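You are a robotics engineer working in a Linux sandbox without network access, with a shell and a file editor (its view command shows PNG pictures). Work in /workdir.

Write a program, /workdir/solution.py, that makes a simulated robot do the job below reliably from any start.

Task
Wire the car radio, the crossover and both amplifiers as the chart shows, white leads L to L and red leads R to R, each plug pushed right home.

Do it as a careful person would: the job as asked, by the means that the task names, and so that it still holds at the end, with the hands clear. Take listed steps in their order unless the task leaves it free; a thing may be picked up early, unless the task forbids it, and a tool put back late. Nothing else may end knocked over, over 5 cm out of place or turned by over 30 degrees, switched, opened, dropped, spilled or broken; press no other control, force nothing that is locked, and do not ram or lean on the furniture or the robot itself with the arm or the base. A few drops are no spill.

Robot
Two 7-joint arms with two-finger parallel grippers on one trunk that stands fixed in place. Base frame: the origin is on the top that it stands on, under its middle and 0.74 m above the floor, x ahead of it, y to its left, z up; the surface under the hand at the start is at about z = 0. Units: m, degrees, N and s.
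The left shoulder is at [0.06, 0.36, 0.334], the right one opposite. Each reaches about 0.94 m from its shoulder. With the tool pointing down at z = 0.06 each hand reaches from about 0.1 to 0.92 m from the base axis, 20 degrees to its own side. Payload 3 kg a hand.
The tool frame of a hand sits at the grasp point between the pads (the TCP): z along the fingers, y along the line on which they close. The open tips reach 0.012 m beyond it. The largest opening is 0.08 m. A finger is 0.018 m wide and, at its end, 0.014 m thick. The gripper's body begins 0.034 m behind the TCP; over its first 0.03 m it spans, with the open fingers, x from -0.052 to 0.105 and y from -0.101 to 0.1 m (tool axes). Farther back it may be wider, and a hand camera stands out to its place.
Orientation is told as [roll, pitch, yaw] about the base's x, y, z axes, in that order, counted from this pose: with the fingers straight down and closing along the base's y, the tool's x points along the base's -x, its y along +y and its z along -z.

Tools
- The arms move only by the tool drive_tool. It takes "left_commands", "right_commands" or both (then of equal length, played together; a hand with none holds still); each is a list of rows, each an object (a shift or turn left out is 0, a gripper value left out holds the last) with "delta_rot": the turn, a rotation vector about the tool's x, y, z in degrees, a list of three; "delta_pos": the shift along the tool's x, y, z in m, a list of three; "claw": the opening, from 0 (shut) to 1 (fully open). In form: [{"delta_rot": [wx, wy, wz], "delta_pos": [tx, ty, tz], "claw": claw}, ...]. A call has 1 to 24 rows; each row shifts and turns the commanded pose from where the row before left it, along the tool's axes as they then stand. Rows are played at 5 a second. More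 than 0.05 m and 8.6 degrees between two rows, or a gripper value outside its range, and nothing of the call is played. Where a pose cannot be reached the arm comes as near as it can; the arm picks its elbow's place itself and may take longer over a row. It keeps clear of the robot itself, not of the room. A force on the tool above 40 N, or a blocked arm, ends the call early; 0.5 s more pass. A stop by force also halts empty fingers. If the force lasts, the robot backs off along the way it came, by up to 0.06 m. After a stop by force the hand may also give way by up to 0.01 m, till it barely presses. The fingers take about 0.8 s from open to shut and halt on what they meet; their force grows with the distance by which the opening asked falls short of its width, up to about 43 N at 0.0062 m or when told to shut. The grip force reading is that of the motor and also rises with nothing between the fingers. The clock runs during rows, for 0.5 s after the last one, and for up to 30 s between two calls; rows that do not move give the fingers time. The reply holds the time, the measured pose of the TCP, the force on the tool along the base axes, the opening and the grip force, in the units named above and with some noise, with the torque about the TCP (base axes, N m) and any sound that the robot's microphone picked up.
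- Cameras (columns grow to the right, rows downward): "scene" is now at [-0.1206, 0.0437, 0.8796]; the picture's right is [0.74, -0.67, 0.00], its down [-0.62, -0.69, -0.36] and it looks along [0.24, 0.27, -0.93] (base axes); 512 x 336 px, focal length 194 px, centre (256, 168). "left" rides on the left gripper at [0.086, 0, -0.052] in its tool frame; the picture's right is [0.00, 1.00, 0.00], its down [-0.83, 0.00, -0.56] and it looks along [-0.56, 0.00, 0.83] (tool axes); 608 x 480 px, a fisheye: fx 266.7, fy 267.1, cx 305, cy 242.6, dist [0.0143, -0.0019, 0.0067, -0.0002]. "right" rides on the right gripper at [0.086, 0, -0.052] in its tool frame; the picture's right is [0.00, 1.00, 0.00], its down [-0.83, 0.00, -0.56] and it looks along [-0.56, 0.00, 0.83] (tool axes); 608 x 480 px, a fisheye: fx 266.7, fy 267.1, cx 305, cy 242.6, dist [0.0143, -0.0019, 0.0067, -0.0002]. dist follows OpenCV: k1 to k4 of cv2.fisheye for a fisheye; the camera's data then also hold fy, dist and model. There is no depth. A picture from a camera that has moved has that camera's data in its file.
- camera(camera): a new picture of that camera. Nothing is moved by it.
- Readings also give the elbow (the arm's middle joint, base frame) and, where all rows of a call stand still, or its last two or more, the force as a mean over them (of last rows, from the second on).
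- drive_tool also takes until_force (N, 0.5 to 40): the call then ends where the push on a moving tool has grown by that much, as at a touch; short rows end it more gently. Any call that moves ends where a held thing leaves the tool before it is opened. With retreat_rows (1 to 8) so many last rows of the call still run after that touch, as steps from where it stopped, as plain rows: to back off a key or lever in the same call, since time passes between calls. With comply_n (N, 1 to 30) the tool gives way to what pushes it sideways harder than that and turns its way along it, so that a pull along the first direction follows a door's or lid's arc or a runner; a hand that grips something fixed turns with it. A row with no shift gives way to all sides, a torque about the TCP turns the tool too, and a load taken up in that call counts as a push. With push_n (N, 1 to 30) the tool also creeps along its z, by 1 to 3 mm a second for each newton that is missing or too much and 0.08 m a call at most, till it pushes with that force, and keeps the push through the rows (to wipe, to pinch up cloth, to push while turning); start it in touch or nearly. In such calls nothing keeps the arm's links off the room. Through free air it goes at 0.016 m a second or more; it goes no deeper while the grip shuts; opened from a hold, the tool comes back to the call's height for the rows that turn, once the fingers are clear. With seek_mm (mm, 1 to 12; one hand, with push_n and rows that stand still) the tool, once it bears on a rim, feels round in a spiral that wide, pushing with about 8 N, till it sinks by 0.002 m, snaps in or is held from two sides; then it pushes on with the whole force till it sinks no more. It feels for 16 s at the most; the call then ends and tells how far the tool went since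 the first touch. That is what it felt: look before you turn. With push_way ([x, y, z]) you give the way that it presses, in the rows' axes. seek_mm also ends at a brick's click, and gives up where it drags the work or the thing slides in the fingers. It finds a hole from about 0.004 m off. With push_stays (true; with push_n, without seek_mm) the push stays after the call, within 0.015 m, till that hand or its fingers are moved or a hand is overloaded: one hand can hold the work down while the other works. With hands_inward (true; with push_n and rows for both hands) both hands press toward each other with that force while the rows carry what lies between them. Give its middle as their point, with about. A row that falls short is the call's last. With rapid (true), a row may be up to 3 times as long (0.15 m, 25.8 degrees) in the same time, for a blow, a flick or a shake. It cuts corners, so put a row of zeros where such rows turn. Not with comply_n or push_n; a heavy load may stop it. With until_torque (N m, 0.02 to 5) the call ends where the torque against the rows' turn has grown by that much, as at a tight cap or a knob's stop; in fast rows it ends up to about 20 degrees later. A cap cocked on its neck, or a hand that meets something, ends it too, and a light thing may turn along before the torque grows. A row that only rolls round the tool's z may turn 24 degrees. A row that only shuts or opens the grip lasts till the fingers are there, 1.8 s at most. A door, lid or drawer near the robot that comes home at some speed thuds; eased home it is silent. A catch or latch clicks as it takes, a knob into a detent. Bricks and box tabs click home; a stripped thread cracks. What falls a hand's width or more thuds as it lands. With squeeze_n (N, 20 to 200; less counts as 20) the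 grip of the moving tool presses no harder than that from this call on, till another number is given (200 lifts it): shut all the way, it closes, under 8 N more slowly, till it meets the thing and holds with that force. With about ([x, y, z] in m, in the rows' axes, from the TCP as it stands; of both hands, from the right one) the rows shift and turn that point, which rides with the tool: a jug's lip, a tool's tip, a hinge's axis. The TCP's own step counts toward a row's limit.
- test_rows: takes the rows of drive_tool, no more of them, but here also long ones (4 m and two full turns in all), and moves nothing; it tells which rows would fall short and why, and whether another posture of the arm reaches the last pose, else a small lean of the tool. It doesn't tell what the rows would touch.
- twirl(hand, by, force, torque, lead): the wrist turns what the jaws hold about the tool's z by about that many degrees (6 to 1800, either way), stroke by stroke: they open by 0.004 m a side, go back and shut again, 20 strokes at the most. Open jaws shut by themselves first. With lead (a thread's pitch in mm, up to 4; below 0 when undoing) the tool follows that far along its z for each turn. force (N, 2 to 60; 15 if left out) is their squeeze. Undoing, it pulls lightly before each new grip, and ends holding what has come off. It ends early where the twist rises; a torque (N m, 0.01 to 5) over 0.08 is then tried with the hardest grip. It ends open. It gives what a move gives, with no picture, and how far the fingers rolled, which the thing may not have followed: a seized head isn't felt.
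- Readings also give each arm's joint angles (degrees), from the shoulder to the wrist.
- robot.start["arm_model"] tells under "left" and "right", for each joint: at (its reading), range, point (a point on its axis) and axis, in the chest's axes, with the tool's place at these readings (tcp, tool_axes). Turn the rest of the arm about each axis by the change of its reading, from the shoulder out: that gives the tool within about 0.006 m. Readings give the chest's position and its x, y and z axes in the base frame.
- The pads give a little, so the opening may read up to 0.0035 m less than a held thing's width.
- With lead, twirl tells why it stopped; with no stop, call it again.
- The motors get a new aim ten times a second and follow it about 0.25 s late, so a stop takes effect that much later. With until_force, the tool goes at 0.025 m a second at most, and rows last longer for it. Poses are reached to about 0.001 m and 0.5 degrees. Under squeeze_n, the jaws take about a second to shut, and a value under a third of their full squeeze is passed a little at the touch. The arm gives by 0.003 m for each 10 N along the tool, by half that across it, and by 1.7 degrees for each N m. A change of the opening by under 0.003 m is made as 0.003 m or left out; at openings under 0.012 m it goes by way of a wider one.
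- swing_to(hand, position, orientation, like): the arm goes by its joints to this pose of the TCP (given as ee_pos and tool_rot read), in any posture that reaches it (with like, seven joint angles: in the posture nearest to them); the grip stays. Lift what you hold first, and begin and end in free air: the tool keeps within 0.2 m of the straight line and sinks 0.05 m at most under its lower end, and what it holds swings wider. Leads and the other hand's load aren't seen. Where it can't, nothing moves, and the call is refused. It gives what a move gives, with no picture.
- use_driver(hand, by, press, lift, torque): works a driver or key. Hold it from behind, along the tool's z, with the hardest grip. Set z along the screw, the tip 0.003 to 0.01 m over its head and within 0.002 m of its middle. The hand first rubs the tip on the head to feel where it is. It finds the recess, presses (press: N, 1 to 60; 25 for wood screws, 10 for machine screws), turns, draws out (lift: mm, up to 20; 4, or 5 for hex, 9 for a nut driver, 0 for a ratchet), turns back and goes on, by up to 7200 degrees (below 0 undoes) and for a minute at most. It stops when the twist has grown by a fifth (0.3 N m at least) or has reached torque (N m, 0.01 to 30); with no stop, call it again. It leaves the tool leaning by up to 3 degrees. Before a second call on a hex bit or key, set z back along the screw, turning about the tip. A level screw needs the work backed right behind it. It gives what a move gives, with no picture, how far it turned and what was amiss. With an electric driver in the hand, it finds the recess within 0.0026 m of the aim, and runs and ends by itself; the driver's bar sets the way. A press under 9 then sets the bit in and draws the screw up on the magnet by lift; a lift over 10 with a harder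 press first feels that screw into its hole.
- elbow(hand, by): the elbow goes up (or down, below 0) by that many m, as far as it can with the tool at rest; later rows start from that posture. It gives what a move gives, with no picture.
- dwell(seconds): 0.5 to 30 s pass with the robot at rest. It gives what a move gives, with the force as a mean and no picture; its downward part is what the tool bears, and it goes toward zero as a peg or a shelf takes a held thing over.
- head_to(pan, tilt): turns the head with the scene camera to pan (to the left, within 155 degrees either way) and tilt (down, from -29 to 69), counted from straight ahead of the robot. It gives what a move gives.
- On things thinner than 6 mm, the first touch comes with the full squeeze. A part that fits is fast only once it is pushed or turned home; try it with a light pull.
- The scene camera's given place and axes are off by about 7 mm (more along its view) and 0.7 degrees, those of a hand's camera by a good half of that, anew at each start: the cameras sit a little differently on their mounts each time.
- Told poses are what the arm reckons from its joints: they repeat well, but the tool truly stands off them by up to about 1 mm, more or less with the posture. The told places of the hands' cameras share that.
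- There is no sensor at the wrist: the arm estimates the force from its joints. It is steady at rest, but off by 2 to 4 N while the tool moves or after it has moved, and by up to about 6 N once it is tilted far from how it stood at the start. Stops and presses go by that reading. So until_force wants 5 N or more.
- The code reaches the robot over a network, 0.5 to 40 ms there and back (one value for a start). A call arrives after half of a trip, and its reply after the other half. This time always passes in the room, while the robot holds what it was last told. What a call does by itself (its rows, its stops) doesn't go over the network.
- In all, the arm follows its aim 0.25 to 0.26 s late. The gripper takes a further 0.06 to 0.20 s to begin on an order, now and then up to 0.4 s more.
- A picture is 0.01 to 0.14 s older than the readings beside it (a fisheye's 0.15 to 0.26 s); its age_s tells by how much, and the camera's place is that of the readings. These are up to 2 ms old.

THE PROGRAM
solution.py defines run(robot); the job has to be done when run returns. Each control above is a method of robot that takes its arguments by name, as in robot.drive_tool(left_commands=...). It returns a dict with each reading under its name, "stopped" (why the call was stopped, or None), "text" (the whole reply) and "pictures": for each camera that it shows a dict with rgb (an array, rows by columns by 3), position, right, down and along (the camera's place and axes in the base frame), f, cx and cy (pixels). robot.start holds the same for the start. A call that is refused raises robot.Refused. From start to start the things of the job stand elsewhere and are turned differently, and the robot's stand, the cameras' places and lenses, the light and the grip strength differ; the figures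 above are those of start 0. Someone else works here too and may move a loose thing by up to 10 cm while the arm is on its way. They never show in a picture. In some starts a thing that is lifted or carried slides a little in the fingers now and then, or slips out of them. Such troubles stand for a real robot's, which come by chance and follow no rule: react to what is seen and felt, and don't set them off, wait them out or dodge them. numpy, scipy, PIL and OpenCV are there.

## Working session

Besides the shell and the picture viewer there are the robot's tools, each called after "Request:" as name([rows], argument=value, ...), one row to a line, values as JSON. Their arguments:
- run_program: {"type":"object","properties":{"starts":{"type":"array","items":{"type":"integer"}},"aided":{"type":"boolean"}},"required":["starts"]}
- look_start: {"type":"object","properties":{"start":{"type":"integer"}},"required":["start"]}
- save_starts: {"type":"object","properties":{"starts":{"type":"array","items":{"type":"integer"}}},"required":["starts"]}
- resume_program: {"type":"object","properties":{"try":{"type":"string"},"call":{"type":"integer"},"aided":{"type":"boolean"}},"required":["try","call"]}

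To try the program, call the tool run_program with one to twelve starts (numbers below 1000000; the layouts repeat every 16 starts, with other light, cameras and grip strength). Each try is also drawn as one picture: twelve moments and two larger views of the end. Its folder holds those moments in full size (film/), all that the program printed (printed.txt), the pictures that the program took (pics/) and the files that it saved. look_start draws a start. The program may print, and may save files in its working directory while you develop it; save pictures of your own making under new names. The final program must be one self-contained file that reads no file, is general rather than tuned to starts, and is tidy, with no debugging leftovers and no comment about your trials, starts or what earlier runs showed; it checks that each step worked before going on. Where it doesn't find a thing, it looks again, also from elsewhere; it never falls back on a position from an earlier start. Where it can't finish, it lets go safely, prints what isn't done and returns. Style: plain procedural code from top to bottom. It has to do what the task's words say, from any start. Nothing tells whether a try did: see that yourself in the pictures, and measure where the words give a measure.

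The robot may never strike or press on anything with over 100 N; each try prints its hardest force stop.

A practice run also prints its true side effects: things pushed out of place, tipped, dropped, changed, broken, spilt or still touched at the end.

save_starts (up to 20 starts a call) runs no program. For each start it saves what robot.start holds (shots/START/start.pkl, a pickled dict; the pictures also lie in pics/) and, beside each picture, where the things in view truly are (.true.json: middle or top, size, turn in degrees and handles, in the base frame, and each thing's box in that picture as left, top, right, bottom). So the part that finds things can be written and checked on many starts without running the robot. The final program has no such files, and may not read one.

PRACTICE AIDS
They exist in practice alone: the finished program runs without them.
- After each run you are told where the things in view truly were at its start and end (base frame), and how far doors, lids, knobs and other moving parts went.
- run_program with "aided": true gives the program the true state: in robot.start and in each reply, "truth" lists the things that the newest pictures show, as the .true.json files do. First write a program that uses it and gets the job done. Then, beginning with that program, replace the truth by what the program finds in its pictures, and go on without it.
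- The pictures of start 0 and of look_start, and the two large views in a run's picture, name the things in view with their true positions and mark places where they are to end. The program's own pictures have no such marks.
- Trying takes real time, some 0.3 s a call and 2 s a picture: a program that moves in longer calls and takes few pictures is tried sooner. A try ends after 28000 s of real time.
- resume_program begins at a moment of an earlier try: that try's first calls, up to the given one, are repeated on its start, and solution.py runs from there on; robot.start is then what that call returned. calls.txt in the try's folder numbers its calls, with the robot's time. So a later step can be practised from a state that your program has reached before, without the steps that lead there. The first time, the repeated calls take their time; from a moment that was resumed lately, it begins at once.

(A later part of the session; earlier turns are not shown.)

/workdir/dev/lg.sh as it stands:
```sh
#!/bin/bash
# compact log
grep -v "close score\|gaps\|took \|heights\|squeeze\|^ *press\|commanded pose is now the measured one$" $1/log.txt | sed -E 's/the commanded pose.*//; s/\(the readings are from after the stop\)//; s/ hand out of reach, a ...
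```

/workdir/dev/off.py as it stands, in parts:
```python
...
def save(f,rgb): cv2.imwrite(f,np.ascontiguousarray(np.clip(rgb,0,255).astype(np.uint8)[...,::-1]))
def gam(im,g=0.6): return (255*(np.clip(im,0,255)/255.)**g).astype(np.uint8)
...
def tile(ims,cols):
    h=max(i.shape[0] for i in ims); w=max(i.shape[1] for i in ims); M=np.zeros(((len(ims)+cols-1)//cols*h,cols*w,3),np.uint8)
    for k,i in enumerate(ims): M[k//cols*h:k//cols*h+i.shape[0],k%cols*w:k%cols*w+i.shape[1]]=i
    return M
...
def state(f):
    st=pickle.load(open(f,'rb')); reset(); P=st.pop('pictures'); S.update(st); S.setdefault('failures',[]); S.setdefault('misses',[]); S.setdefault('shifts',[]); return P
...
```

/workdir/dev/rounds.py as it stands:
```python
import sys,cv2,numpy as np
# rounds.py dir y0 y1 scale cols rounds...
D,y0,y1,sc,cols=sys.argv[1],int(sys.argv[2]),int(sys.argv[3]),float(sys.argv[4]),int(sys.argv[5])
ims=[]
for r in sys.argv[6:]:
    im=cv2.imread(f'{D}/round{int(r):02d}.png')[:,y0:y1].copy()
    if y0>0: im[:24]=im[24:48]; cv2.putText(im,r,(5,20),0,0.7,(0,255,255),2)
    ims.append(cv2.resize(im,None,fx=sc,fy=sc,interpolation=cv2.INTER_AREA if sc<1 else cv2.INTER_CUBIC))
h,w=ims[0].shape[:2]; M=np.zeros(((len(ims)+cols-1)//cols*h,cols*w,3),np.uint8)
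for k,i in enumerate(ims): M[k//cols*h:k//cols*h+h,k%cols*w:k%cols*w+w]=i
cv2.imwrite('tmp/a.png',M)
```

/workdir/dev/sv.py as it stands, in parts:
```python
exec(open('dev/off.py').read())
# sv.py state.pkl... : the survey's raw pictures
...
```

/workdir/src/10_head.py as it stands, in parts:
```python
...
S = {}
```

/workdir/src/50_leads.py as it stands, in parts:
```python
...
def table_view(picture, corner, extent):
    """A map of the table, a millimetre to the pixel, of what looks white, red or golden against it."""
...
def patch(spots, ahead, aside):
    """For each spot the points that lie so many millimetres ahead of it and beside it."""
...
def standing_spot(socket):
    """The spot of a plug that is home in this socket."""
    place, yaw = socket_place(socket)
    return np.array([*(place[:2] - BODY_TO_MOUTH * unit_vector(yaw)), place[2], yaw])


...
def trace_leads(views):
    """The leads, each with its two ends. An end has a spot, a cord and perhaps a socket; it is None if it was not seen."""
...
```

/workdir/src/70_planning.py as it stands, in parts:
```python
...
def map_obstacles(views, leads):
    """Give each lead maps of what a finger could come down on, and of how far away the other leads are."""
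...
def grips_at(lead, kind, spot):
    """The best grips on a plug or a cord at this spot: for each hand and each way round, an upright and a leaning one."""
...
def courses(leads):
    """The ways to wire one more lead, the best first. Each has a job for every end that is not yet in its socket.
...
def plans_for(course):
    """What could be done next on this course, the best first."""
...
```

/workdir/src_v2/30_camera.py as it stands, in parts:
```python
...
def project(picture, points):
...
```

View /workdir/tmp/a.png

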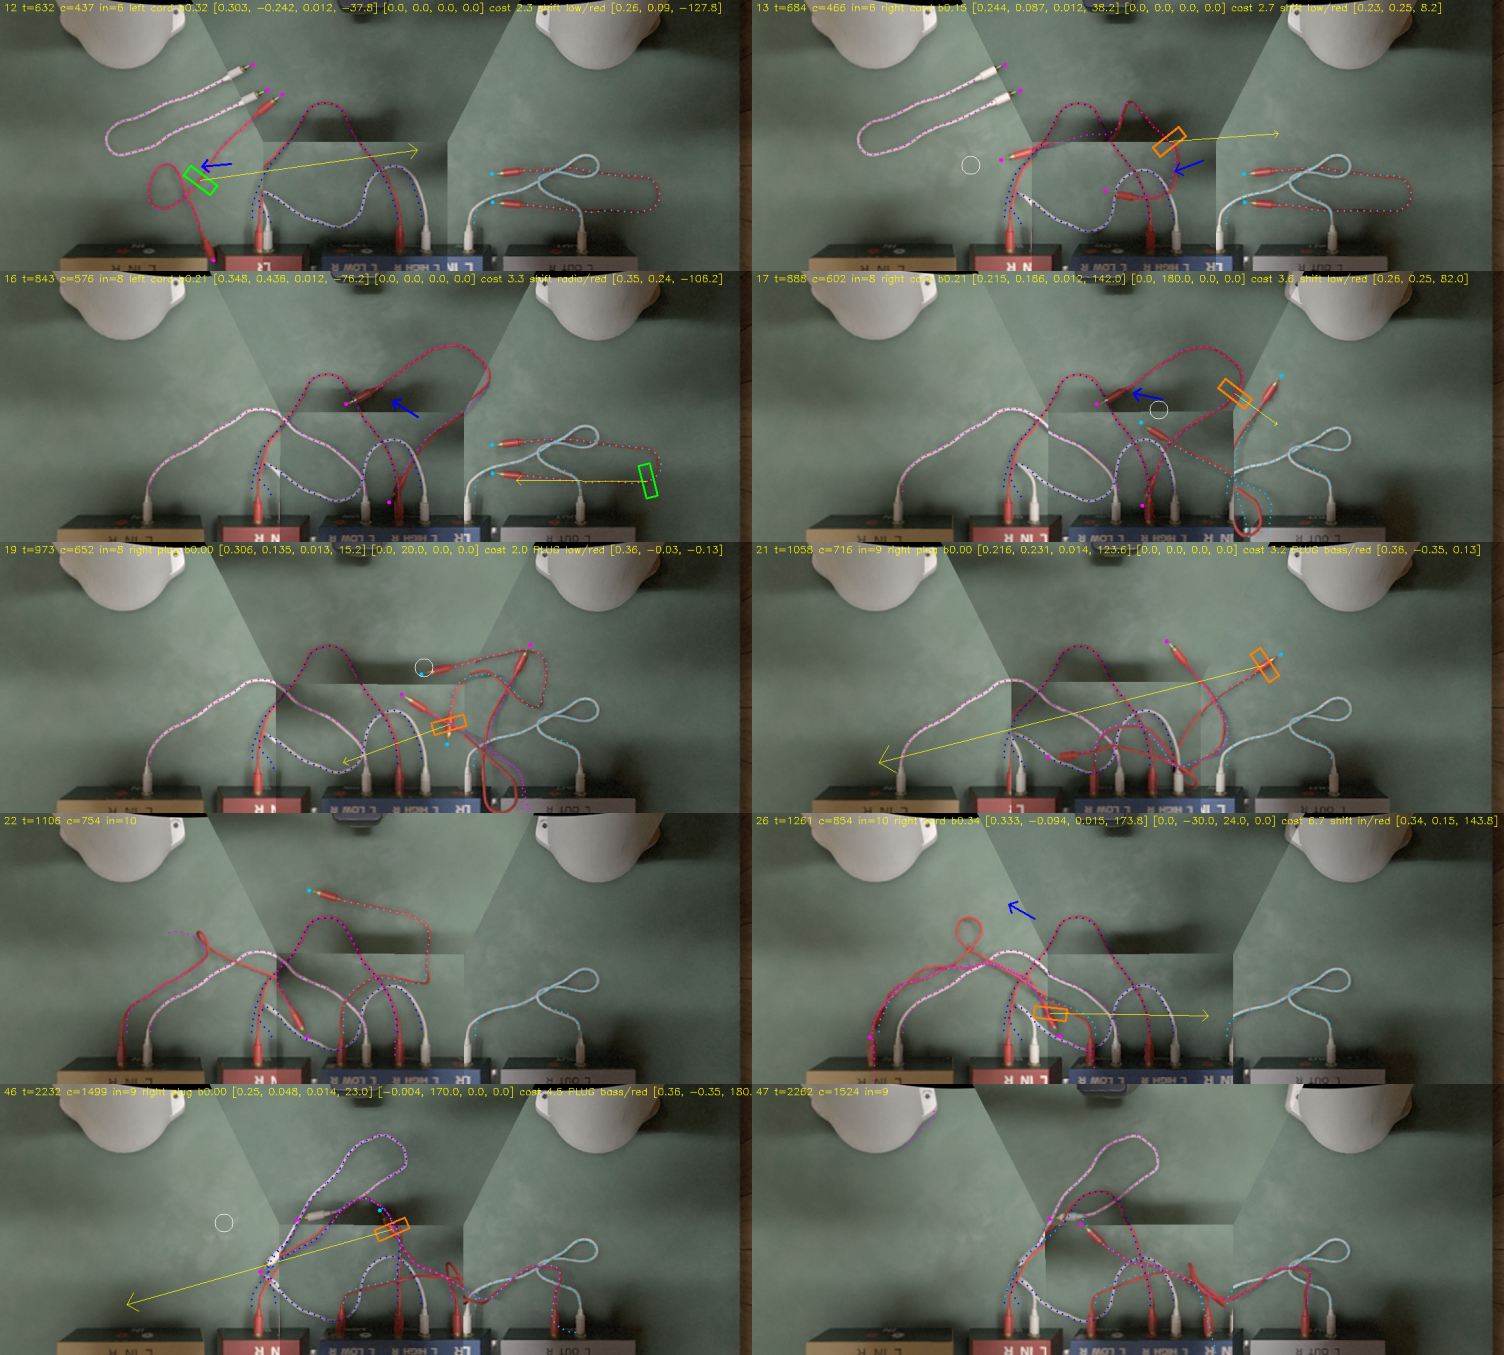

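```bash
cd /workdir; dev/lg.sh runs/024_start16 125 | grep -v "light grip\|levelled"; dev/lg.sh runs/024_start19 125 | grep -v "light grip\|levelled"; tail -3 runs/024_start21/log.txt | cut -c1-200; cat > dev/zoom.py <<'E'
exec(open('dev/off.py').read())
# zoom.py state.pkl pair colour : the survey's pictures round a socket
P=state(sys.argv[1]); q=standing_spot((sys.argv[2],sys.argv[3]))[:3]; ims=[]
for p in P:
    c=project(p,q); x0,y0=int(c[0])-45,int(c[1])-45
    im=gam(cv2.resize(np.pad(p['rgb'],((100,100),(100,100),(0,0)))[y0+100:y0+175,x0+100:x0+190],None,fx=4,fy=4,interpolation=cv2.INTER_CUBIC),0.7).copy()
    for w in patch(standing_spot((sys.argv[2],sys.argv[3]))[None],(-21,-12,0,12),(0,))[0]:
        cv2.circle(im,tuple(np.round((project(p,w)-[x0,y0]+0.5)*4-0.5).astype(int).tolist()),1,(0,255,0),-1)
    ims.append(im)
save('tmp/a.png',tile(ims,4))
E
python3 dev/zoom.py runs/024_start21/state69.pkl high red
```

```text
1 t=58 c46 in0 right plug [0.219,0.184,0.014,70.2] [0,180,0,0] cost 0.5 PLUG high/red [0.36,0.26,179.98] | w4 w4 w6 r6 r3 r4
2 t=110 c87 in1 right plug [0.182,0.204,0.014,80.2] [0,190,0,0] cost 0.8 PLUG treble/red [0.36,0.04,180.02] | w8 w4 w5 r6 r4 
3 t=155 c126 in2 right plug [0.205,0.029,0.014,102] cost 1.9 PLUG bass/red [0.36,-0.15,0.08] | w5 w9 w4 r8 r4 r4
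4 t=218 c169 in3 left plug [0.168,0.007,0.017,-72.8] [0,190,0,-8] cost 2.1 PLUG low/red [0.36,0.17,-180.02] | w5 w5 w7 r8 r5 
 ! call 208 t=None test_rows right hand would fall short: row 7,8,9,10,11,12 (other arm short by 0.11 m and 0.0 degrees
 not in reach right [ 0.278 0.317 0.012 0. 0. 77. ] [ 0.194 0.187 0.021 0. 0. 77. ]
 ! call 209 t=None test_rows right hand would fall short: row 6 (other arm short by 0.12 m and 0.0 degrees
 not in reach right [ 0.281 0.278 0.012 0. 0. 99. ] [ 0.365 0.13 0.021 0. 0. 39. ]
 ! call 210 t=None test_rows right hand would fall short: row 7,8,9,10,11,12 (other arm short by 0.116 m and 0.0 degrees
 not in reach right [ 0.278 0.317 0.012 0. 0. 257. ] [ 0.262 0.12 0.021 0. 0. 227. ]
 ! call 211 t=None test_rows right hand would fall short: row 6 (other arm short by 0.043 m and 0.0 degrees
 not in reach right [ 0.311 0.329 0.012 0. 0. -27. ] [ 0.204 0.028 0.021 0. 0. -27. ]
5 t=274 c212 in4 right cord b0.23 [0.311,0.329,0.012,153] [0,180,0,0] cost 3.5 shift low/white [0.11,-0.02,183] | w4 w12 w6 r
6 t=322 c239 in4 left cord b0.21 [0.246,0.666,0.012,-67.2] cost 2.1 shift radio/white [0.12,0.67,22.8] | w4 w6 w80 r8 r8 r4
7 t=362 c264 in4 left cord b0.25 [0.351,0.562,0.012,4.2] cost 4.0 shift radio/red [0.12,0.66,64.2] | w6 w5 w80 r8 r8 r5
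8 t=402 c290 in4 left cord b0.17 [0.168,0.646,0.012,29.2] cost 2.4 shift in/white [0.13,0.68,-30.8] | w7 w6 w80 r7 r8 r80
9 t=450 c317 in4 left cord b0.04 [0.264,-0.091,0.012,-19.8] [0,-15,0,0] cost 2.7 shift high/white [0.24,-0.21,-19.8] | w3 w8 
 no grip [-0.0005 -0.0001 0.0036] 0.0162
10 t=483 c341 in4 left cord b0.28 [0.1,0.698,0.012,129] [0,-15,0,0] cost 4.2 shift radio/white [0.1,0.69,99] | w7 w3 w7 r7 r9
11 t=526 c366 in4 left plug [0.317,0.607,0.013,-25.2] cost 0.1 PLUG radio/white [0.36,0.53,0.09] | w9 w4 w80 r8 r7 r80
 push -15.0:0 -13.0:0 -11.2:1 -9.1:2 -8.9:8 -8.8:12
 seek None [10.1 -0.2 -0.1] it sank and bears again,or is held from
12 t=585 c412 in5 left plug [0.292,0.631,0.013,85.8] cost 0.0 PLUG in/white [0.36,0.37,-0.02] | w7 w6 w8 r8 r8 r80
13 t=651 c458 in6 left cord b0.14 [0.167,-0.081,0.012,-1] cost 2.3 shift bass/white [0.19,-0,-1] | w80 w6 w6 r8 r9 r80
14 t=707 c487 in6 left plug [0.271,-0.122,0.013,-52.8] cost 0.1 PLUG low/white [0.36,0.21,-0.02] | w80 w7 w7 r8 r10 r80
15 t=773 c530 in7 left plug [0.296,0.021,0.015,-76.8] [0,0,0,2.5] cost 6.2 PLUG bass/white [0.36,-0.12,0.08] | w80 w14 w6 r9 
16 t=838 c584 in8 right cord b0.21 [0.209,-0.077,0.012,-25] [0,180,0,0] cost 2.4 shift high/white [0.34,0.1,35] | w80 w24 w6 
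17 t=877 c609 in8 right cord b0.10 [0.248,0.134,0.012,246] cost 2.0 shift treble/white [0.25,0.13,216] | w80 w24 w10 r10 r8 r
18 t=929 c637 in8 left plug [0.194,0.065,0.016,-159.8] [-0.004,-20,-9,2.5] cost 2.5 PLUG treble/white [0.36,0.07,0.02] | w80 
 no grip [0.0009 0.0004 0.0044] 0.0218
19 t=969 c661 in8 right cord b0.12 [0.262,0.151,0.012,217] cost 2.7 shift treble/white [0.24,0.16,187] | w80 w22 w8 r11 r8 r8
20 t=1012 c688 in8 right plug [0.138,0.139,0.014,3.6] [0,180,0,0] cost 0.5 PLUG high/white [0.36,0.29,179.98] | w80 w25 w8 r1
21 t=1066 c729 in9 left plug [0.186,0.074,0.014,-126] cost 1.0 PLUG treble/white [0.36,0.07,0.02] | w80 w24 w80 r10 r8 r80
22 t=1117 c770 in10 left cord b0.08 [0.044,0.688,0.012,55.2] cost 4.1 shift in/red [0.11,0.68,-4.8] | w80 w23 w71 r9 r8 r80
23 t=1156 c795 in10 left cord b0.04 [0.085,0.679,0.012,22.2] [0,195,0,0] cost 4.8 shift radio/red [0.27,0.65,82.2] | w80 w26 
24 t=1193 c819 in10 left plug [0.269,0.582,0.014,-99] cost 0.2 PLUG radio/red [0.36,0.5,0.09] | w80 w26 w80 r9 r8 r80
25 t=1248 c860 in11 left cord b0.12 [0.304,0.635,0.012,-80] cost 2.4 shift in/red [0.21,0.62,-20] | w80 w23 w76 r9 r7 r80
 no grip [ 0.0007 0.0004 -0.0001] 0.0
26 t=1281 c883 in11 left cord b0.06 [0.315,0.58,0.033,-63.2] cost 3.3 shift in/red [0.27,0.6,-3.2] | w80 w27 w71 r9 r8 r80
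 ! call 890 t=1298.2 drive_tool heard pop
27 t=1316 c907 in10 left plug [0.367,0.468,0.016,24] [0,0,0,-5] cost 0.9 PLUG in/red [0.36,0.34,-0.02] | w80 w26 w80 r9 r7 r2
28 t=1363 c946 in11 left plug [0.295,0.696,0.014,72] cost 0.3 PLUG radio/red [0.36,0.5,0.09] | w80 w23 w80 r9 r8 r8
29 t=1434 c1001 in12 | w80 w26 w76 r8 r8 r8
1 t=55 c45 in0 left plug [0.309,-0.026,0.015,-85.8] [0,0,0,2.5] cost 0.4 PLUG treble/white [0.36,-0.13,0.34] | w4 w7 w6 r6 r4
2 t=107 c85 in1 right cord b0.15 [0.341,0.069,0.012,-0.657] cost 2.0 shift high/white [0.18,-0.04,59.34] | w12 w4 w5 r4 r5 r4
3 t=147 c112 in1 left plug [0.294,0.049,0.014,40.2] cost 0.1 PLUG high/white [0.36,0.09,-0.06] | w8 w5 w4 r3 r4 r4
4 t=202 c156 in2 left plug b0.47 [0.325,-0.188,0.015,-88.8] [0,180,0,2.5] cost 4.5 shift bass/red [0.31,0.18,-178.8] | w8 w5 
5 t=258 c186 in2 right plug [0.316,0.184,0.015,54] [0,0,0,-2.5] cost 0.4 PLUG low/red [0.36,-0.03,-0.06] | w9 w5 w5 r6 r4 r80
6 t=327 c242 in3 left plug [0.276,-0.212,0.014,-60] cost 0.4 PLUG bass/red [0.36,-0.35,0.06] | w10 w5 w5 r4 r5 r3
 push -14.0:0 -12.0:1 -11.9:6 -11.0:7 -10.1:9 -9.7:12 -9.6:17
 seek None [9.2 0.5 0.2] it sank and bears again,or is held from
 ! call 291 t=None test_rows right hand would fall short: row 8 (other arm short by 0.008 m and 0.0 degrees
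 not in reach right [ 0.284 0.325 0.012 0. 0. 246. ] [ 0.278 0.025 0.021 0. 0. 246. ]
 ! call 292 t=None test_rows right hand would fall short: row 8 (other arm short by 0.008 m and 0.0 degrees
 not in reach right [ 0.284 0.325 0.012 0. 0. 66. ] [ 0.278 0.025 0.021 0. 0. 66. ]
 ! call 293 t=None test_rows right hand would fall short: row 8,9,10,11,12,13 (other arm short by 0.027 m and 0.0 degrees
 not in reach right [ 0.299 0.35 0.012 0. 0. 51. ] [ 0.356 0.329 0.021 0. 0. 51. ]
 ! call 294 t=None test_rows right hand would fall short: row 6,7,9,10,11,12,13,14,15 (other arm short by 0.065 m and 5.0 deg
 not in reach right [ 0.261 0.382 0.012 0. 0. 50. ] [ 0.355 0.326 0.021 0. 0. 20. ]
 ! call 295 t=None test_rows right hand would fall short: row 8,9,10,11,12,13 (other arm short by 0.027 m and 0.0 degrees
 not in reach right [ 0.299 0.35 0.012 0. 0. 231. ] [ 0.356 0.329 0.021 0. 0. 231. ]
 ! call 296 t=None test_rows right hand would fall short: row 7,9,10,11,12,13 (other arm short by 0.041 m and 13.0 degrees
 not in reach right [ 0.274 0.397 0.012 0. 0. 224. ] [ 0.306 0.219 0.021 0. 0. 194. ]
 ! call 297 t=None test_rows right hand would fall short: row 7,9,10,11,12,13 (other arm short by 0.062 m and 4.0 degrees
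 not in reach right [ 0.274 0.397 0.012 0. 0. 44. ] [ 0.306 0.219 0.021 0. 0. 14. ]
 ! call 298 t=None test_rows right hand would fall short: row 7,9,10,11,12,13,14,15 (other arm short by 0.062 m and 4.0 degre
 not in reach right [ 0.274 0.397 0.012 0. 0. 44. ] [ 0.349 0.304 0.021 0. 0. 14. ]
 ! call 299 t=None test_rows right hand would fall short: row 6,7,8,9,10,11,12 (other arm short by 0.018 m and 6.0 degrees
 not in reach right [ 0.312 0.366 0.012 0. 0. 222. ] [ 0.309 0.211 0.021 0. 0. 192. ]
 ! call 300 t=None test_rows right hand would fall short: row 6,7,8,9,10,11,12 (other arm short by 0.029 m and 2.0 degrees
 not in reach right [ 0.312 0.366 0.012 0. 0. 42. ] [ 0.132 0.04 0.021 0. 0. 162. ]
 ! call 303 t=None test_rows left hand would fall short: row 8,9,10,11,12,13,14,15,16 (other arm short by 0.075 m and 20.0 de
 not in reach left [ 0.261 -0.396 0.012 0. 0. -237.2 ] [ 0.239 -0.252 0.021 0. 0. -237.2 ]
 ! call 304 t=None test_rows left hand would fall short: row 8,9,10,11,12,13,14,15,16 (other arm short by 0.091 m and 6.0 deg
 not in reach left [ 0.261 -0.396 0.012 0. 0. -57.2 ] [ 0.239 -0.252 0.021 0. 0. -57.2 ]
7 t=403 c305 in4 right cord b0.21 [0.303,-0.464,0.014,-35.2] [0,180,9,0] cost 3.1 shift low/white [0.31,-0.16,-5.2] | w9 w5 w
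 ! call 332 t=None test_rows right hand would fall short: row 10,11,12,13,14,15,16 (other arm short by 0.106 m and 0.0 degree
 not in reach right [ 0.286 0.408 0.014 0. -9. 35. ] [ 0.124 0.189 0.021 0. -9. 95. ]
 ! call 333 t=None test_rows right hand would fall short: row 10,11,12,13,14,15 (other arm short by 0.106 m and 0.0 degrees
 not in reach right [ 0.286 0.408 0.014 0. 9. 215. ] [ 0.285 0.4 0.021 0. 9. 245. ]
 ! call 334 t=None test_rows right hand would fall short: row 9,10,11,12,13,14 (other arm short by 0.045 m and 0.0 degrees
 not in reach right [ 0.286 0.408 0.014 0. 12. 215. ] [ 0.326 0.243 0.021 0. 12. 185. ]
 ! call 335 t=None test_rows right hand would fall short: row 9,10,11,12 (other arm short by 0.045 m and 0.0 degrees
 not in reach right [ 0.286 0.408 0.014 0. -12. 35. ] [ 0.326 0.243 0.021 0. -12. 5. ]
 ! call 336 t=None test_rows right hand would fall short: row 10,11,12,13,14,15 (other arm short by 0.156 m and 0.0 degrees
 not in reach right [ 0.259 0.382 0.012 0. 0. 228. ] [ 0.354 0.307 0.021 0. 0. 198. ]
 ! call 337 t=None test_rows right hand would fall short: row 9,10 (other arm short by 0.188 m and 0.0 degrees
 not in reach right [ 0.275 0.309 0.012 0. 0. 76. ] [ 0.341 -0.103 0.021 0. 0. -14. ]
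 ! call 338 t=None test_rows right hand would fall short: row 9,10 (other arm short by 0.186 m and 0.0 degrees
 not in reach right [ 0.275 0.309 0.012 0. 0. 256. ] [ 0.341 -0.103 0.021 0. 0. 166. ]
8 t=448 c339 in4 right cord b0.05 [0.229,0.244,0.012,236] cost 4.5 shift in/white [0.18,0.19,236] | w10 w6 w9 r7 r4 r4
 ! call 344 t=460.4 drive_tool right: row 1 (row 1: the arm would meet the robot's body; short by 0.007 m and 0.0 degrees)
 ! call 345 t=461.3 drive_tool right: row 2 (row 2: the arm would meet the robot's body; short by 0.004 m and 0.0 degrees)
 no grip [ 0.0015 -0.0006 0.0604] 0.0159
 ! call 363 t=None test_rows left hand would fall short: row 13 (row 13: the arm would meet the robot's body; short by 0.168 
 not in reach left [ 0.29 0.41 0.015 0. -24. -152.8 ] [ 0.121 -0.131 0.021 0. -24. -2.8 ]
 ! call 365 t=None test_rows right hand would fall short: row 12,13,14 (other arm short by 0.015 m and 0.0 degrees
 not in reach right [ 0.243 0.354 0.014 0. -9. 228.2 ] [ 0.263 0.2 0.021 0. -9. 198.2 ]
9 t=493 c366 in4 left cord b0.26 [0.3,0.411,0.015,3.2] [0,0,24,0] cost 4.5 shift radio/white [0.29,0.41,33.2] | w10 w5 w7 r7 
10 t=539 c395 in4 right cord b0.09 [0.281,0.275,0.012,82.2] [0,180,0,0] cost 2.6 shift in/white [0.24,0.03,172.2] | w10 w7 w5
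11 t=577 c421 in4 left plug [0.34,0.165,0.015,31.2] [-0.004,0,0,-2.5] cost 0.4 PLUG radio/white [0.36,0.33,0.01] | w10 w7 w80
12 t=635 c465 in5 left plug [0.324,0.034,0.015,-51] [0,0,0,2.5] cost 0.3 PLUG in/white [0.36,0.17,-0.06] | w8 w7 w8 r7 r6 r80
13 t=705 c522 in6 right cord b0.31 [0.214,0.182,0.012,78] cost 3.1 shift high/red [0.28,0.28,78] | w9 w8 w7 r7 r6 r80
 ! call 529 t=716.7 drive_tool right: row 10 (other arm short by 0.005 m and 0.0 degrees)
 carry ended None [ 0.213 0.182 0.292 0.1 0. 78.4 ] 0.0031
14 t=747 c548 in6 right cord b0.20 [0.303,0.278,0.012,127.8] [0,180,0,0] cost 2.2 shift radio/red [0.13,0.02,187.8] | w9 w10 
15 t=795 c576 in6 left plug [0.324,0.021,0.014,1.2] cost 0.0 PLUG radio/red [0.36,0.3,0.01] | w10 w9 w8 r8 r5 r4
16 t=852 c620 in7 right cord b0.11 [0.163,0.175,0.012,114.8] cost 2.6 shift in/red [0.24,0.16,114.8] | w9 w14 w7 r7 r80 r5
17 t=894 c647 in7 left plug [0.314,0.181,0.013,-2.8] [0,20,0,0] cost 4.3 PLUG in/red [0.36,0.14,-0.06] | w9 w12 w9 r7 r6 r8
 ! call 668 t=None test_rows right hand would fall short: row 6,7,8 (row 6: the arm would meet the robot's body; short by 0.0
 not in reach right [ 0.156 0.278 0.015 0. -24. 126. ] [ 0.306 0.45 0.021 0. -24. 66. ]
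18 t=923 c669 in7 left plug [0.314,0.182,0.014,-11] [0,10,0,0] cost 5.2 PLUG in/red [0.36,0.14,-0.06] | w9 w12 w6 r6 r6 r8
 push -14.1:0 -12.4:1 -10.5:0 -8.3:1 -6.6:1 -5.1:4 -4.1:7 -2.8:9 -2.1:13 -1.6:16 -1.0:19 0.4:20
 seek None [15.8 0.6 -0.4] it sank and bears again,or is held from
 push -0.2:4 0.2:8
 seek None [15. 3.1 -6.2]
 push -1.0:2 0.0:4
19 t=1029 c735 in7 right cord b0.06 [0.284,0.201,0.012,-26.989] cost 2.8 shift in/red [0.27,0.23,3.01] | w9 w27 w6 r7 r7 r6
20 t=1064 c760 in7 right plug [0.324,0.226,0.013,-10.2] cost 0.2 PLUG in/red [0.36,0.14,-0.06] | w9 w24 w8 r7 r5 r6
21 t=1131 c813 in8 right cord b0.11 [0.223,0.135,0.012,109.6] [0,180,0,0] cost 2.0 shift treble/red [0.21,0.06,109.6] | w10 w
22 t=1167 c837 in8 right plug [0.278,0.018,0.013,3] cost 0.1 PLUG treble/red [0.36,-0.16,0.34] | w10 w23 w8 r7 r8 r5
23 t=1218 c877 in9 right cord b0.08 [0.19,0.074,0.012,77.2] cost 2.2 shift high/red [0.18,0.06,107.2] | w9 w23 w80 r7 r9 r7
24 t=1253 c901 in9 right plug [0.221,0.111,0.014,22.8] cost 0.2 PLUG high/red [0.36,0.06,-0.06] | w9 w25 w80 r7 r8 r8
25 t=1305 c941 in10 left cord b0.08 [0.226,-0.24,0.012,-123] cost 2.2 shift bass/white [0.19,-0.11,-93] | w11 w24 w8 r7 r9 r9
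26 t=1348 c967 in10 left plug [0.197,-0.188,0.014,-88.8] cost 0.2 PLUG low/white [0.36,0.01,-0.06] | w12 w25 w14 r6 r8 r10
27 t=1401 c1007 in11 left cord b0.08 [0.161,-0.028,0.012,-168] cost 2.6 shift bass/white [0.21,0.07,-168] | w9 w27 w80 r6 r9 
28 t=1443 c1033 in11 right plug [0.134,0.053,0.014,189] cost 3.0 PLUG bass/white [0.36,-0.32,0.06] | w11 w25 w13 r6 r9 r9
29 t=1497 c1073 in12 | w11 w24 w24 r7 r8 r10
    push -12.4:0 -10.6:0 -9.1:1 -7.8:5 -6.7:9 -5.2:10 -1.7:8* -1.0:11*
    gaps trew:-0.8 higw:-0.2 inw:-0.2 radw:0.5 trer:0.8 higr:2.3 lowr:0.8 loww:0.0 basw:-0.5 basr:-0.2 inr:-0.2 radr:0.8
69 t=3188 c=2167 in=12 | w49/215 w15/215 w12/217 r10/238 r10/238 r11/238
```

View /workdir/tmp/a.png

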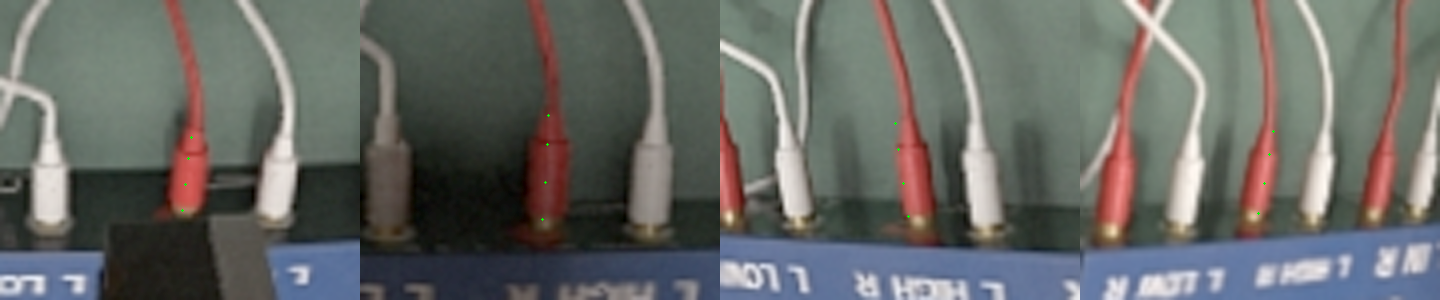

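```bash
cd /workdir; grep -n "gaps" runs/024_start21/log.txt | awk '{n++; for(i=1;i<=NF;i++) if ($i ~ /^higr/) printf "%d:%s ", n, substr($i,6)}'; echo; cat runs/024_start{16,17,18,19,20}/log.txt runs/020_start{7,12}/log.txt | grep gaps | tr ' ' '\n' | grep ":" | cut -d: -f2 | sort -n | uniq -c | tr -s ' ' | tr '\n' ';'; echo; awk '/^40 t=/,/^48 t=/' runs/024_start21/log.txt | grep -v "^[0-9]" | grep "push\|seek\|heard\|40 N\|no grip" | cut -c1-150; awk '/^17 t=/,/^19 t=/' runs/024_start19/log.txt | cut -c1-200;  awk '/^15 t=/,/^16 t=/' runs/024_start16/log.txt | cut -c1-200
```

```text
10:-0.5 11:-0.5 12:-0.2 13:0.0 14:-0.2 15:-0.2 16:-0.5 17:0.0 18:0.0 19:-0.2 20:-0.2 21:-0.2 22:-0.2 23:0.0 24:-0.2 25:-0.2 26:0.0 27:-0.2 28:-0.2 29:-0.5 30:-0.5 31:-0.5 32:0.0 33:-0.5 34:-0.5 35:-0.8 36:-0.2 37:-0.2 38:NONE 41:0.0 42:0.0 43:-0.2 44:0.2 45:-0.5 46:0.0 47:3.3 48:2.8 49:1.8 50:2.0 51:2.0 52:2.3 53:2.0 54:2.3 55:2.3 56:2.3 57:1.8 58:2.8 59:2.3 60:2.0 61:2.8 62:2.8 63:2.0 64:2.3 65:3.0 66:2.8 67:2.0 68:2.8 69:2.3 
 5 -3.5; 1 -1.8; 16 -1.5; 56 -1.2; 136 -1.0; 224 -0.8; 187 -0.5; 185 -0.2; 142 0.0; 8 NONE; 101 0.2; 57 0.5; 32 0.8; 10 1.0; 4 1.2; 2 1.5; 1 2.3; 2 2.8; 2 3.0; 2 3.5; 1 4.5; 2 5.0; 2 5.8; 1 12.5; 1 13.2; 2 14.5;
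    push -18.6:1 -17.0:1 -15.6:3 -14.2:5 -13.2:5 -11.7:8 -10.8:12 -6.9:9* -6.1:11*
    push -18.1:0 -16.1:1 -14.0:2 -13.2:5 -12.1:7 -10.4:9 -9.4:12 -6.0:8* -4.9:11*
      ! call 1386 t=2055.4 drive_tool heard pop
    push -12.4:1 -11.0:3 -10.9:7 -10.6:11
    seek None [ 7.6 -0.7  1. ]  it sank and bears again, or is held fro
    push -6.5:4 -6.4:8 -6.2:12 -5.4:16 -1.5:12*
      ! call 1433 t=2123.5 drive_tool heard pop, pop
    push -16.0:1 -15.0:4 -13.4:5 -12.8:8 -8.7:4* -8.1:8* -8.0:14*
      ! call 1506 t=2241.7 drive_tool heard pop
      ! call 1529 t=2275.7 drive_tool stopped in row 1 (left hand): the force on the tool passed its limit at 40 N (the readings are from after the st
    no grip [0.0002 0.0002 0.0025] 0.0
17 t=894 c=647 in=7 left plug b0.00 [0.314, 0.181, 0.013, -2.8] [0.0, 20.0, 0.0, 0.0] cost 4.3 PLUG in/red [0.36, 0.14, -0.06] | w9/220 w12/217 w9/217 r7/204 r6/108 r8/108
    heights 0.004 [4. 4. 4. 4. 4. 4. 4. 4.]
    close score 0.29
    gaps trew:-1.2 higw:-1.2 lowr:-0.8 basr:-0.2 radw:0.0 inw:-1.0 radr:-0.5
      ! call 668 t=None test_rows right hand would fall short: row 6, 7, 8 (row 6: the arm would meet the robot's body; short by 0.006 m and 1.0 degrees; another posture of the arm reaches the last po
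    not in reach right [  0.156   0.278   0.015   0.    -24.    126.   ] [  0.306   0.45    0.021   0.    -24.     66.   ]
18 t=923 c=669 in=7 left plug b0.00 [0.314, 0.182, 0.014, -11.0] [0.0, 10.0, 0.0, 0.0] cost 5.2 PLUG in/red [0.36, 0.14, -0.06] | w9/223 w12/220 w6/220 r6/224 r6/150 r8/150
    heights 0.0032 [6. 6. 6. 6. 6. 6. 6. 6.]
    close score 0.46
    took plug moved by [ 6.  -0.6  0.  -8.4] 0.0109
    push -14.1:0 -12.4:1 -10.5:0 -8.3:1 -6.6:1 -5.1:4 -4.1:7 -2.8:9 -2.1:13 -1.6:16 -1.0:19 0.4:20
      ! call 699 t=964.3 drive_tool stopped in row 3 (left hand): it sank and bears again, or is held from two sides; the commanded pose is now the measured one
    seek None [15.8  0.6 -0.4] it sank and bears again, or is held from
    push -0.2:4 0.2:8
    seek None [15.   3.1 -6.2] 
    push -1.0:2 0.0:4
    gaps trew:-1.0 higw:-1.5 lowr:-0.8 basr:0.2 radw:13.2 inw:0.0 radr:-1.0
19 t=1029 c=735 in=7 right cord b0.06 [0.284, 0.201, 0.012, -26.989] [0.0, 0.0, 0.0, 0.0] cost 2.8 shift in/red [0.27, 0.23, 3.01] | w9/223 w27/205 w6/205 r7/205 r7/38 r6/38
15 t=773 c=530 in=7 left plug b0.00 [0.296, 0.021, 0.015, -76.8] [0.0, 0.0, 0.0, 2.5] cost 6.2 PLUG bass/white [0.36, -0.12, 0.08] | w80/145 w14/145 w6/153 r9/150 r9/150 r80/150
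    heights 0.0112 [11. 11. 11. 11. 11. 11. 11. 11.]
    close score 1.21
    light grip at 0.0212 0.0109
    press -7.7:2 -7.4:5 -6.9:12 -6.5:15 -6.1:19 -2.8:14 -1.5:16 -1.0:22
    squeeze 200 27.2
    levelled at 0.0130 0.0109 27.2
    took plug moved by [ 0.7 -1.7  0.   1.2] 0.0109
    push -14.7:0 -12.9:0 -11.0:0 -9.7:3 -8.9:5 -8.6:9 -7.1:10 -6.5:12 -2.0:5* -1.8:11*
    gaps higr:-0.5 trer:-0.8 basr:-0.8 lowr:-3.5 radw:-0.5 inw:-0.8 loww:-0.5 basw:-1.2
16 t=838 c=584 in=8 right cord b0.21 [0.209, -0.077, 0.012, -25.0] [0.0, 180.0, 0.0, 0.0] cost 2.4 shift high/white [0.34, 0.1, 35.0] | w80/153 w24/155 w6/153 r9/150 r9/150 r80/150
```

```bash
cd /workdir; python3 dev/rounds.py runs/024_start19 0 1140 0.66 2 7 8 9 10 13 16 17 18
```

```text
(no output)
```

View /workdir/tmp/a.png

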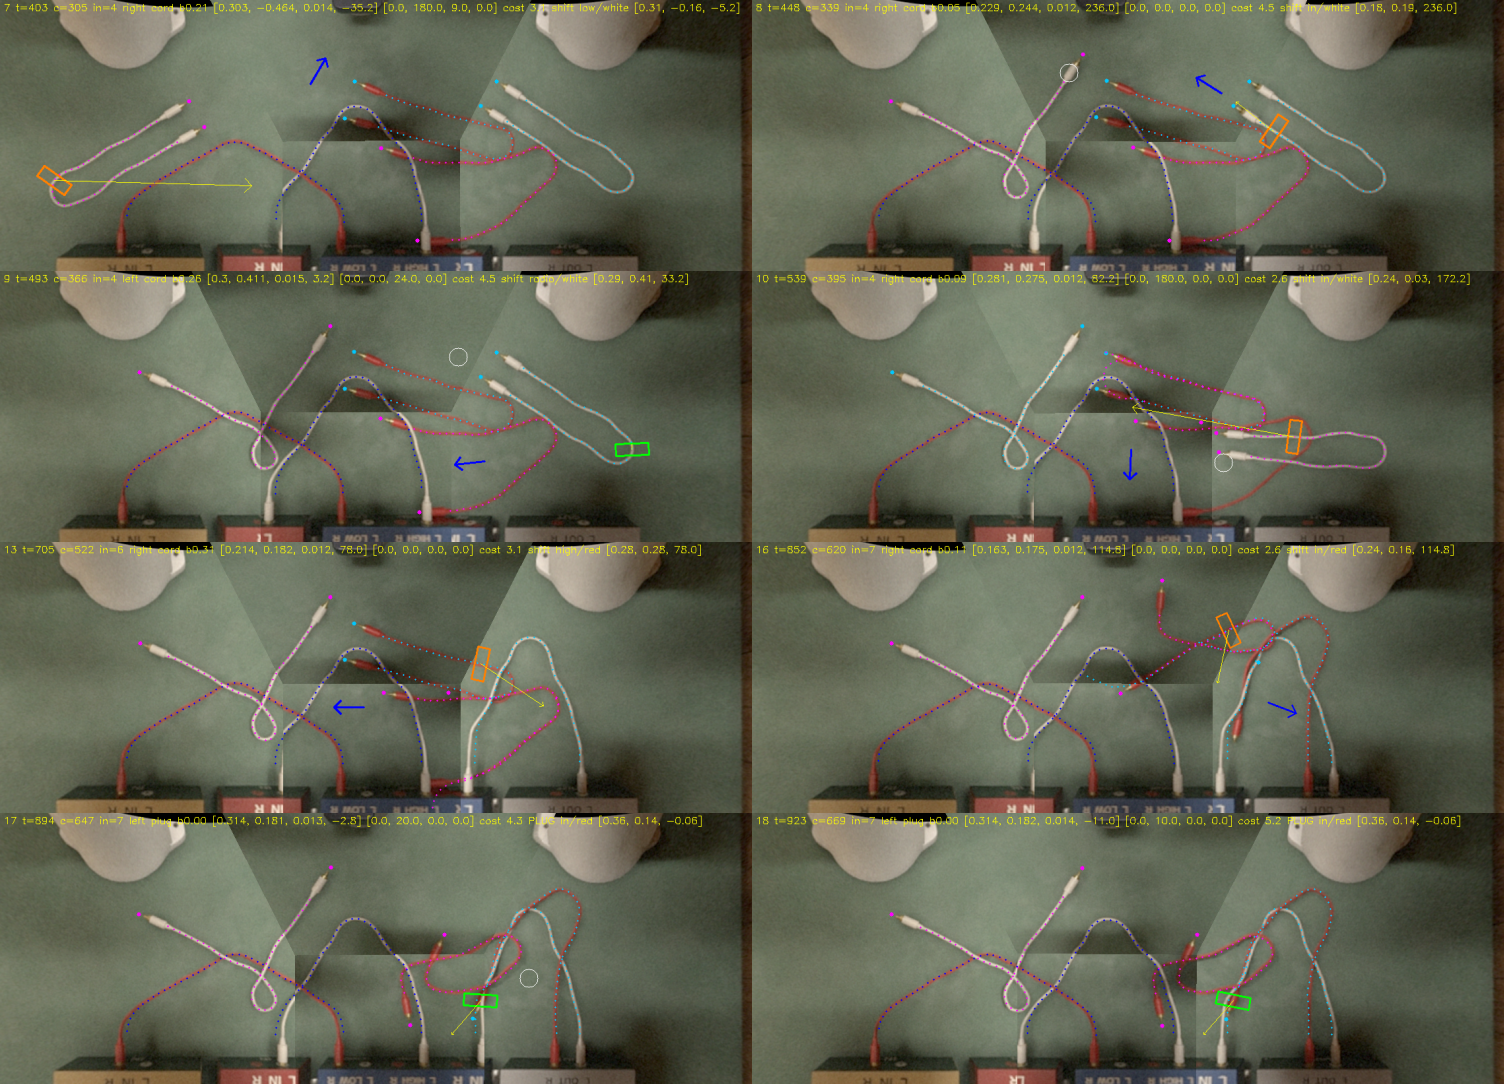

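```bash
cd /workdir; cat > dev/pl.py <<'E'
exec(open('dev/off.py').read())
np.set_printoptions(suppress=True,linewidth=200,legacy='1.25')
def scene(P):
    middle=S['units']['crossover'][1]
    views=[table_view(p,(0.03,middle-0.62),(0.4,1.14)) for p in P]
    leads=trace_leads(views); map_obstacles(views,leads)
    for lead in leads:
        for end in lead['ends']:
            if end and not end['socket']: end['grips']=grips_at(lead,'plug',end['spot'])
    return views,leads
def pp(p):
    g=p['grip']; return '%s %s b%.2f %s st%s g%.1f cost %.1f %s %s -> %s'%(g['hand'],g['kind'],g['behind'],g['pose'][[0,1,5]].round(2).tolist(),g['style'][1:].astype(int).tolist(),g['cost'],p['cost'],'PLUG' if p['plugs in'] else 'clear' if 'clears' in p else 'shift','/'.join(p['job']['socket']),p.get('expect',p['goal'][[0,1,2,5]])[[0,1,3]].round(2).tolist())
if __name__=='__main__':
    views,leads=scene(state(sys.argv[1])); nc,npl=int(sys.argv[2]),int(sys.argv[3])
    for c in courses(leads)[:nc]:
        print('course %.1f'%c['cost'],c['lead']['colour'])
        for j in c['jobs']:
            print('  job',j['socket'],None if not j['end'] else j['end']['spot'].round(3),'turn %d effort %.1f'%(j['turn'],j['effort']),[(g['hand'][0],int(g['pose'][5]),int(g['pose'][4]),round(g['cost'],1)) for g in (j['end'] or {}).get('grips',())])
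        for p in plans_for(c)[:npl]: print('     ',pp(p))
E
python3 dev/pl.py runs/024_start19/state07.pkl 3 4;  python3 dev/pl.py runs/024_start21/state12.pkl 1 6
```

```text
course 31.9 white
  job ('radio', 'white') [  0.206   0.208   0.009 238.2  ] turn 121 effort 4.0 []
  job ('in', 'white') [  0.17    0.231   0.009 237.   ] turn 123 effort 4.0 []
      right cord b0.33 [0.25, 0.37, 45.0] st[-15, 0, 0] g1.9 cost 3.5 shift radio/white -> [0.28, -0.01, 255.22]
      right cord b0.33 [0.25, 0.37, 225.0] st[165, 0, 0] g2.0 cost 3.6 shift radio/white -> [0.28, -0.01, 255.22]
      right cord b0.27 [0.29, 0.41, 34.0] st[0, -9, 0] g1.7 cost 3.8 shift radio/white -> [0.32, 0.15, 277.64]
      right cord b0.27 [0.29, 0.41, 214.0] st[180, 9, 0] g1.8 cost 3.9 shift radio/white -> [0.32, 0.15, 277.64]
course 32.8 white
  job ('in', 'white') [  0.206   0.208   0.009 238.2  ] turn 121 effort 4.0 []
  job ('radio', 'white') [  0.17    0.231   0.009 237.   ] turn -237 effort 4.0 []
      right cord b0.33 [0.25, 0.37, 45.0] st[-15, 0, 0] g1.9 cost 3.7 shift in/white -> [0.28, -0.01, 255.22]
      right cord b0.27 [0.29, 0.41, 34.0] st[0, -9, 0] g1.7 cost 3.8 shift in/white -> [0.32, 0.15, 277.64]
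      right cord b0.33 [0.25, 0.37, 225.0] st[165, 0, 0] g2.0 cost 3.9 shift in/white -> [0.28, -0.01, 255.22]
      right cord b0.27 [0.29, 0.41, 214.0] st[180, 9, 0] g1.8 cost 3.9 shift in/white -> [0.32, 0.15, 277.64]
course 32.9 white
  job ('bass', 'white') [  0.237  -0.263   0.009 120.   ] turn -120 effort 0.7 [('l', -59, 0, 0.3), ('l', -240, 0, 0.2), ('l', -80, -24, 1.5), ('l', -260, 24, 1.4)]
  job ('low', 'white') [  0.199  -0.286   0.008 121.8  ] turn -121 effort 4.0 []
      right cord b0.21 [0.3, -0.46, -35.2] st[180, 9, 0] g1.7 cost 3.1 shift low/white -> [0.14, -0.07, 149.94]
      left cord b0.11 [0.25, -0.38, -235.2] st[15, 0, 0] g1.2 cost 3.1 shift low/white -> [0.18, -0.15, 119.72]
      left cord b0.11 [0.25, -0.38, -55.2] st[195, 0, 0] g1.3 cost 3.3 shift low/white -> [0.18, -0.15, 119.72]
      left cord b0.16 [0.28, -0.42, -234.2] st[0, 12, 0] g1.5 cost 3.5 shift low/white -> [0.18, -0.15, 120.55]
course 32.2 red
  job ('bass', 'red') [  0.192  -0.142   0.01  130.2  ] turn -130 effort 2.0 [('l', -69, 0, 1.6), ('l', -249, 0, 1.5), ('l', -69, -24, 1.7), ('l', -249, 24, 1.6), ('r', 110, 12, 1.9), ('r', 110, 24, 1.6)]
  job ('low', 'red') [ 0.396 -0.235  0.017 24.   ] turn -24 effort 4.0 []
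      left cord b0.32 [0.3, -0.24, -37.8] st[0, 0, 0] g1.3 cost 2.3 shift low/red -> [0.28, -0.21, -85.69]
      left cord b0.21 [0.32, -0.32, -179.8] st[0, 12, 0] g1.4 cost 2.3 shift low/red -> [0.3, -0.21, -10.87]
      left cord b0.14 [0.28, -0.28, -118.8] st[180, 0, 0] g1.0 cost 2.6 shift low/red -> [0.3, -0.21, -6.97]
      left cord b0.17 [0.29, -0.31, -215.8] st[0, 0, 0] g0.9 cost 2.6 shift low/red -> [0.3, -0.07, 3.8]
      left cord b0.18 [0.29, -0.31, -21.8] st[180, 0, 0] g1.0 cost 2.7 shift low/red -> [0.3, -0.19, -22.17]
      left cord b0.06 [0.35, -0.25, 24.2] st[0, 0, 0] g1.5 cost 3.0 shift low/red -> [0.32, -0.23, 22.15]
```

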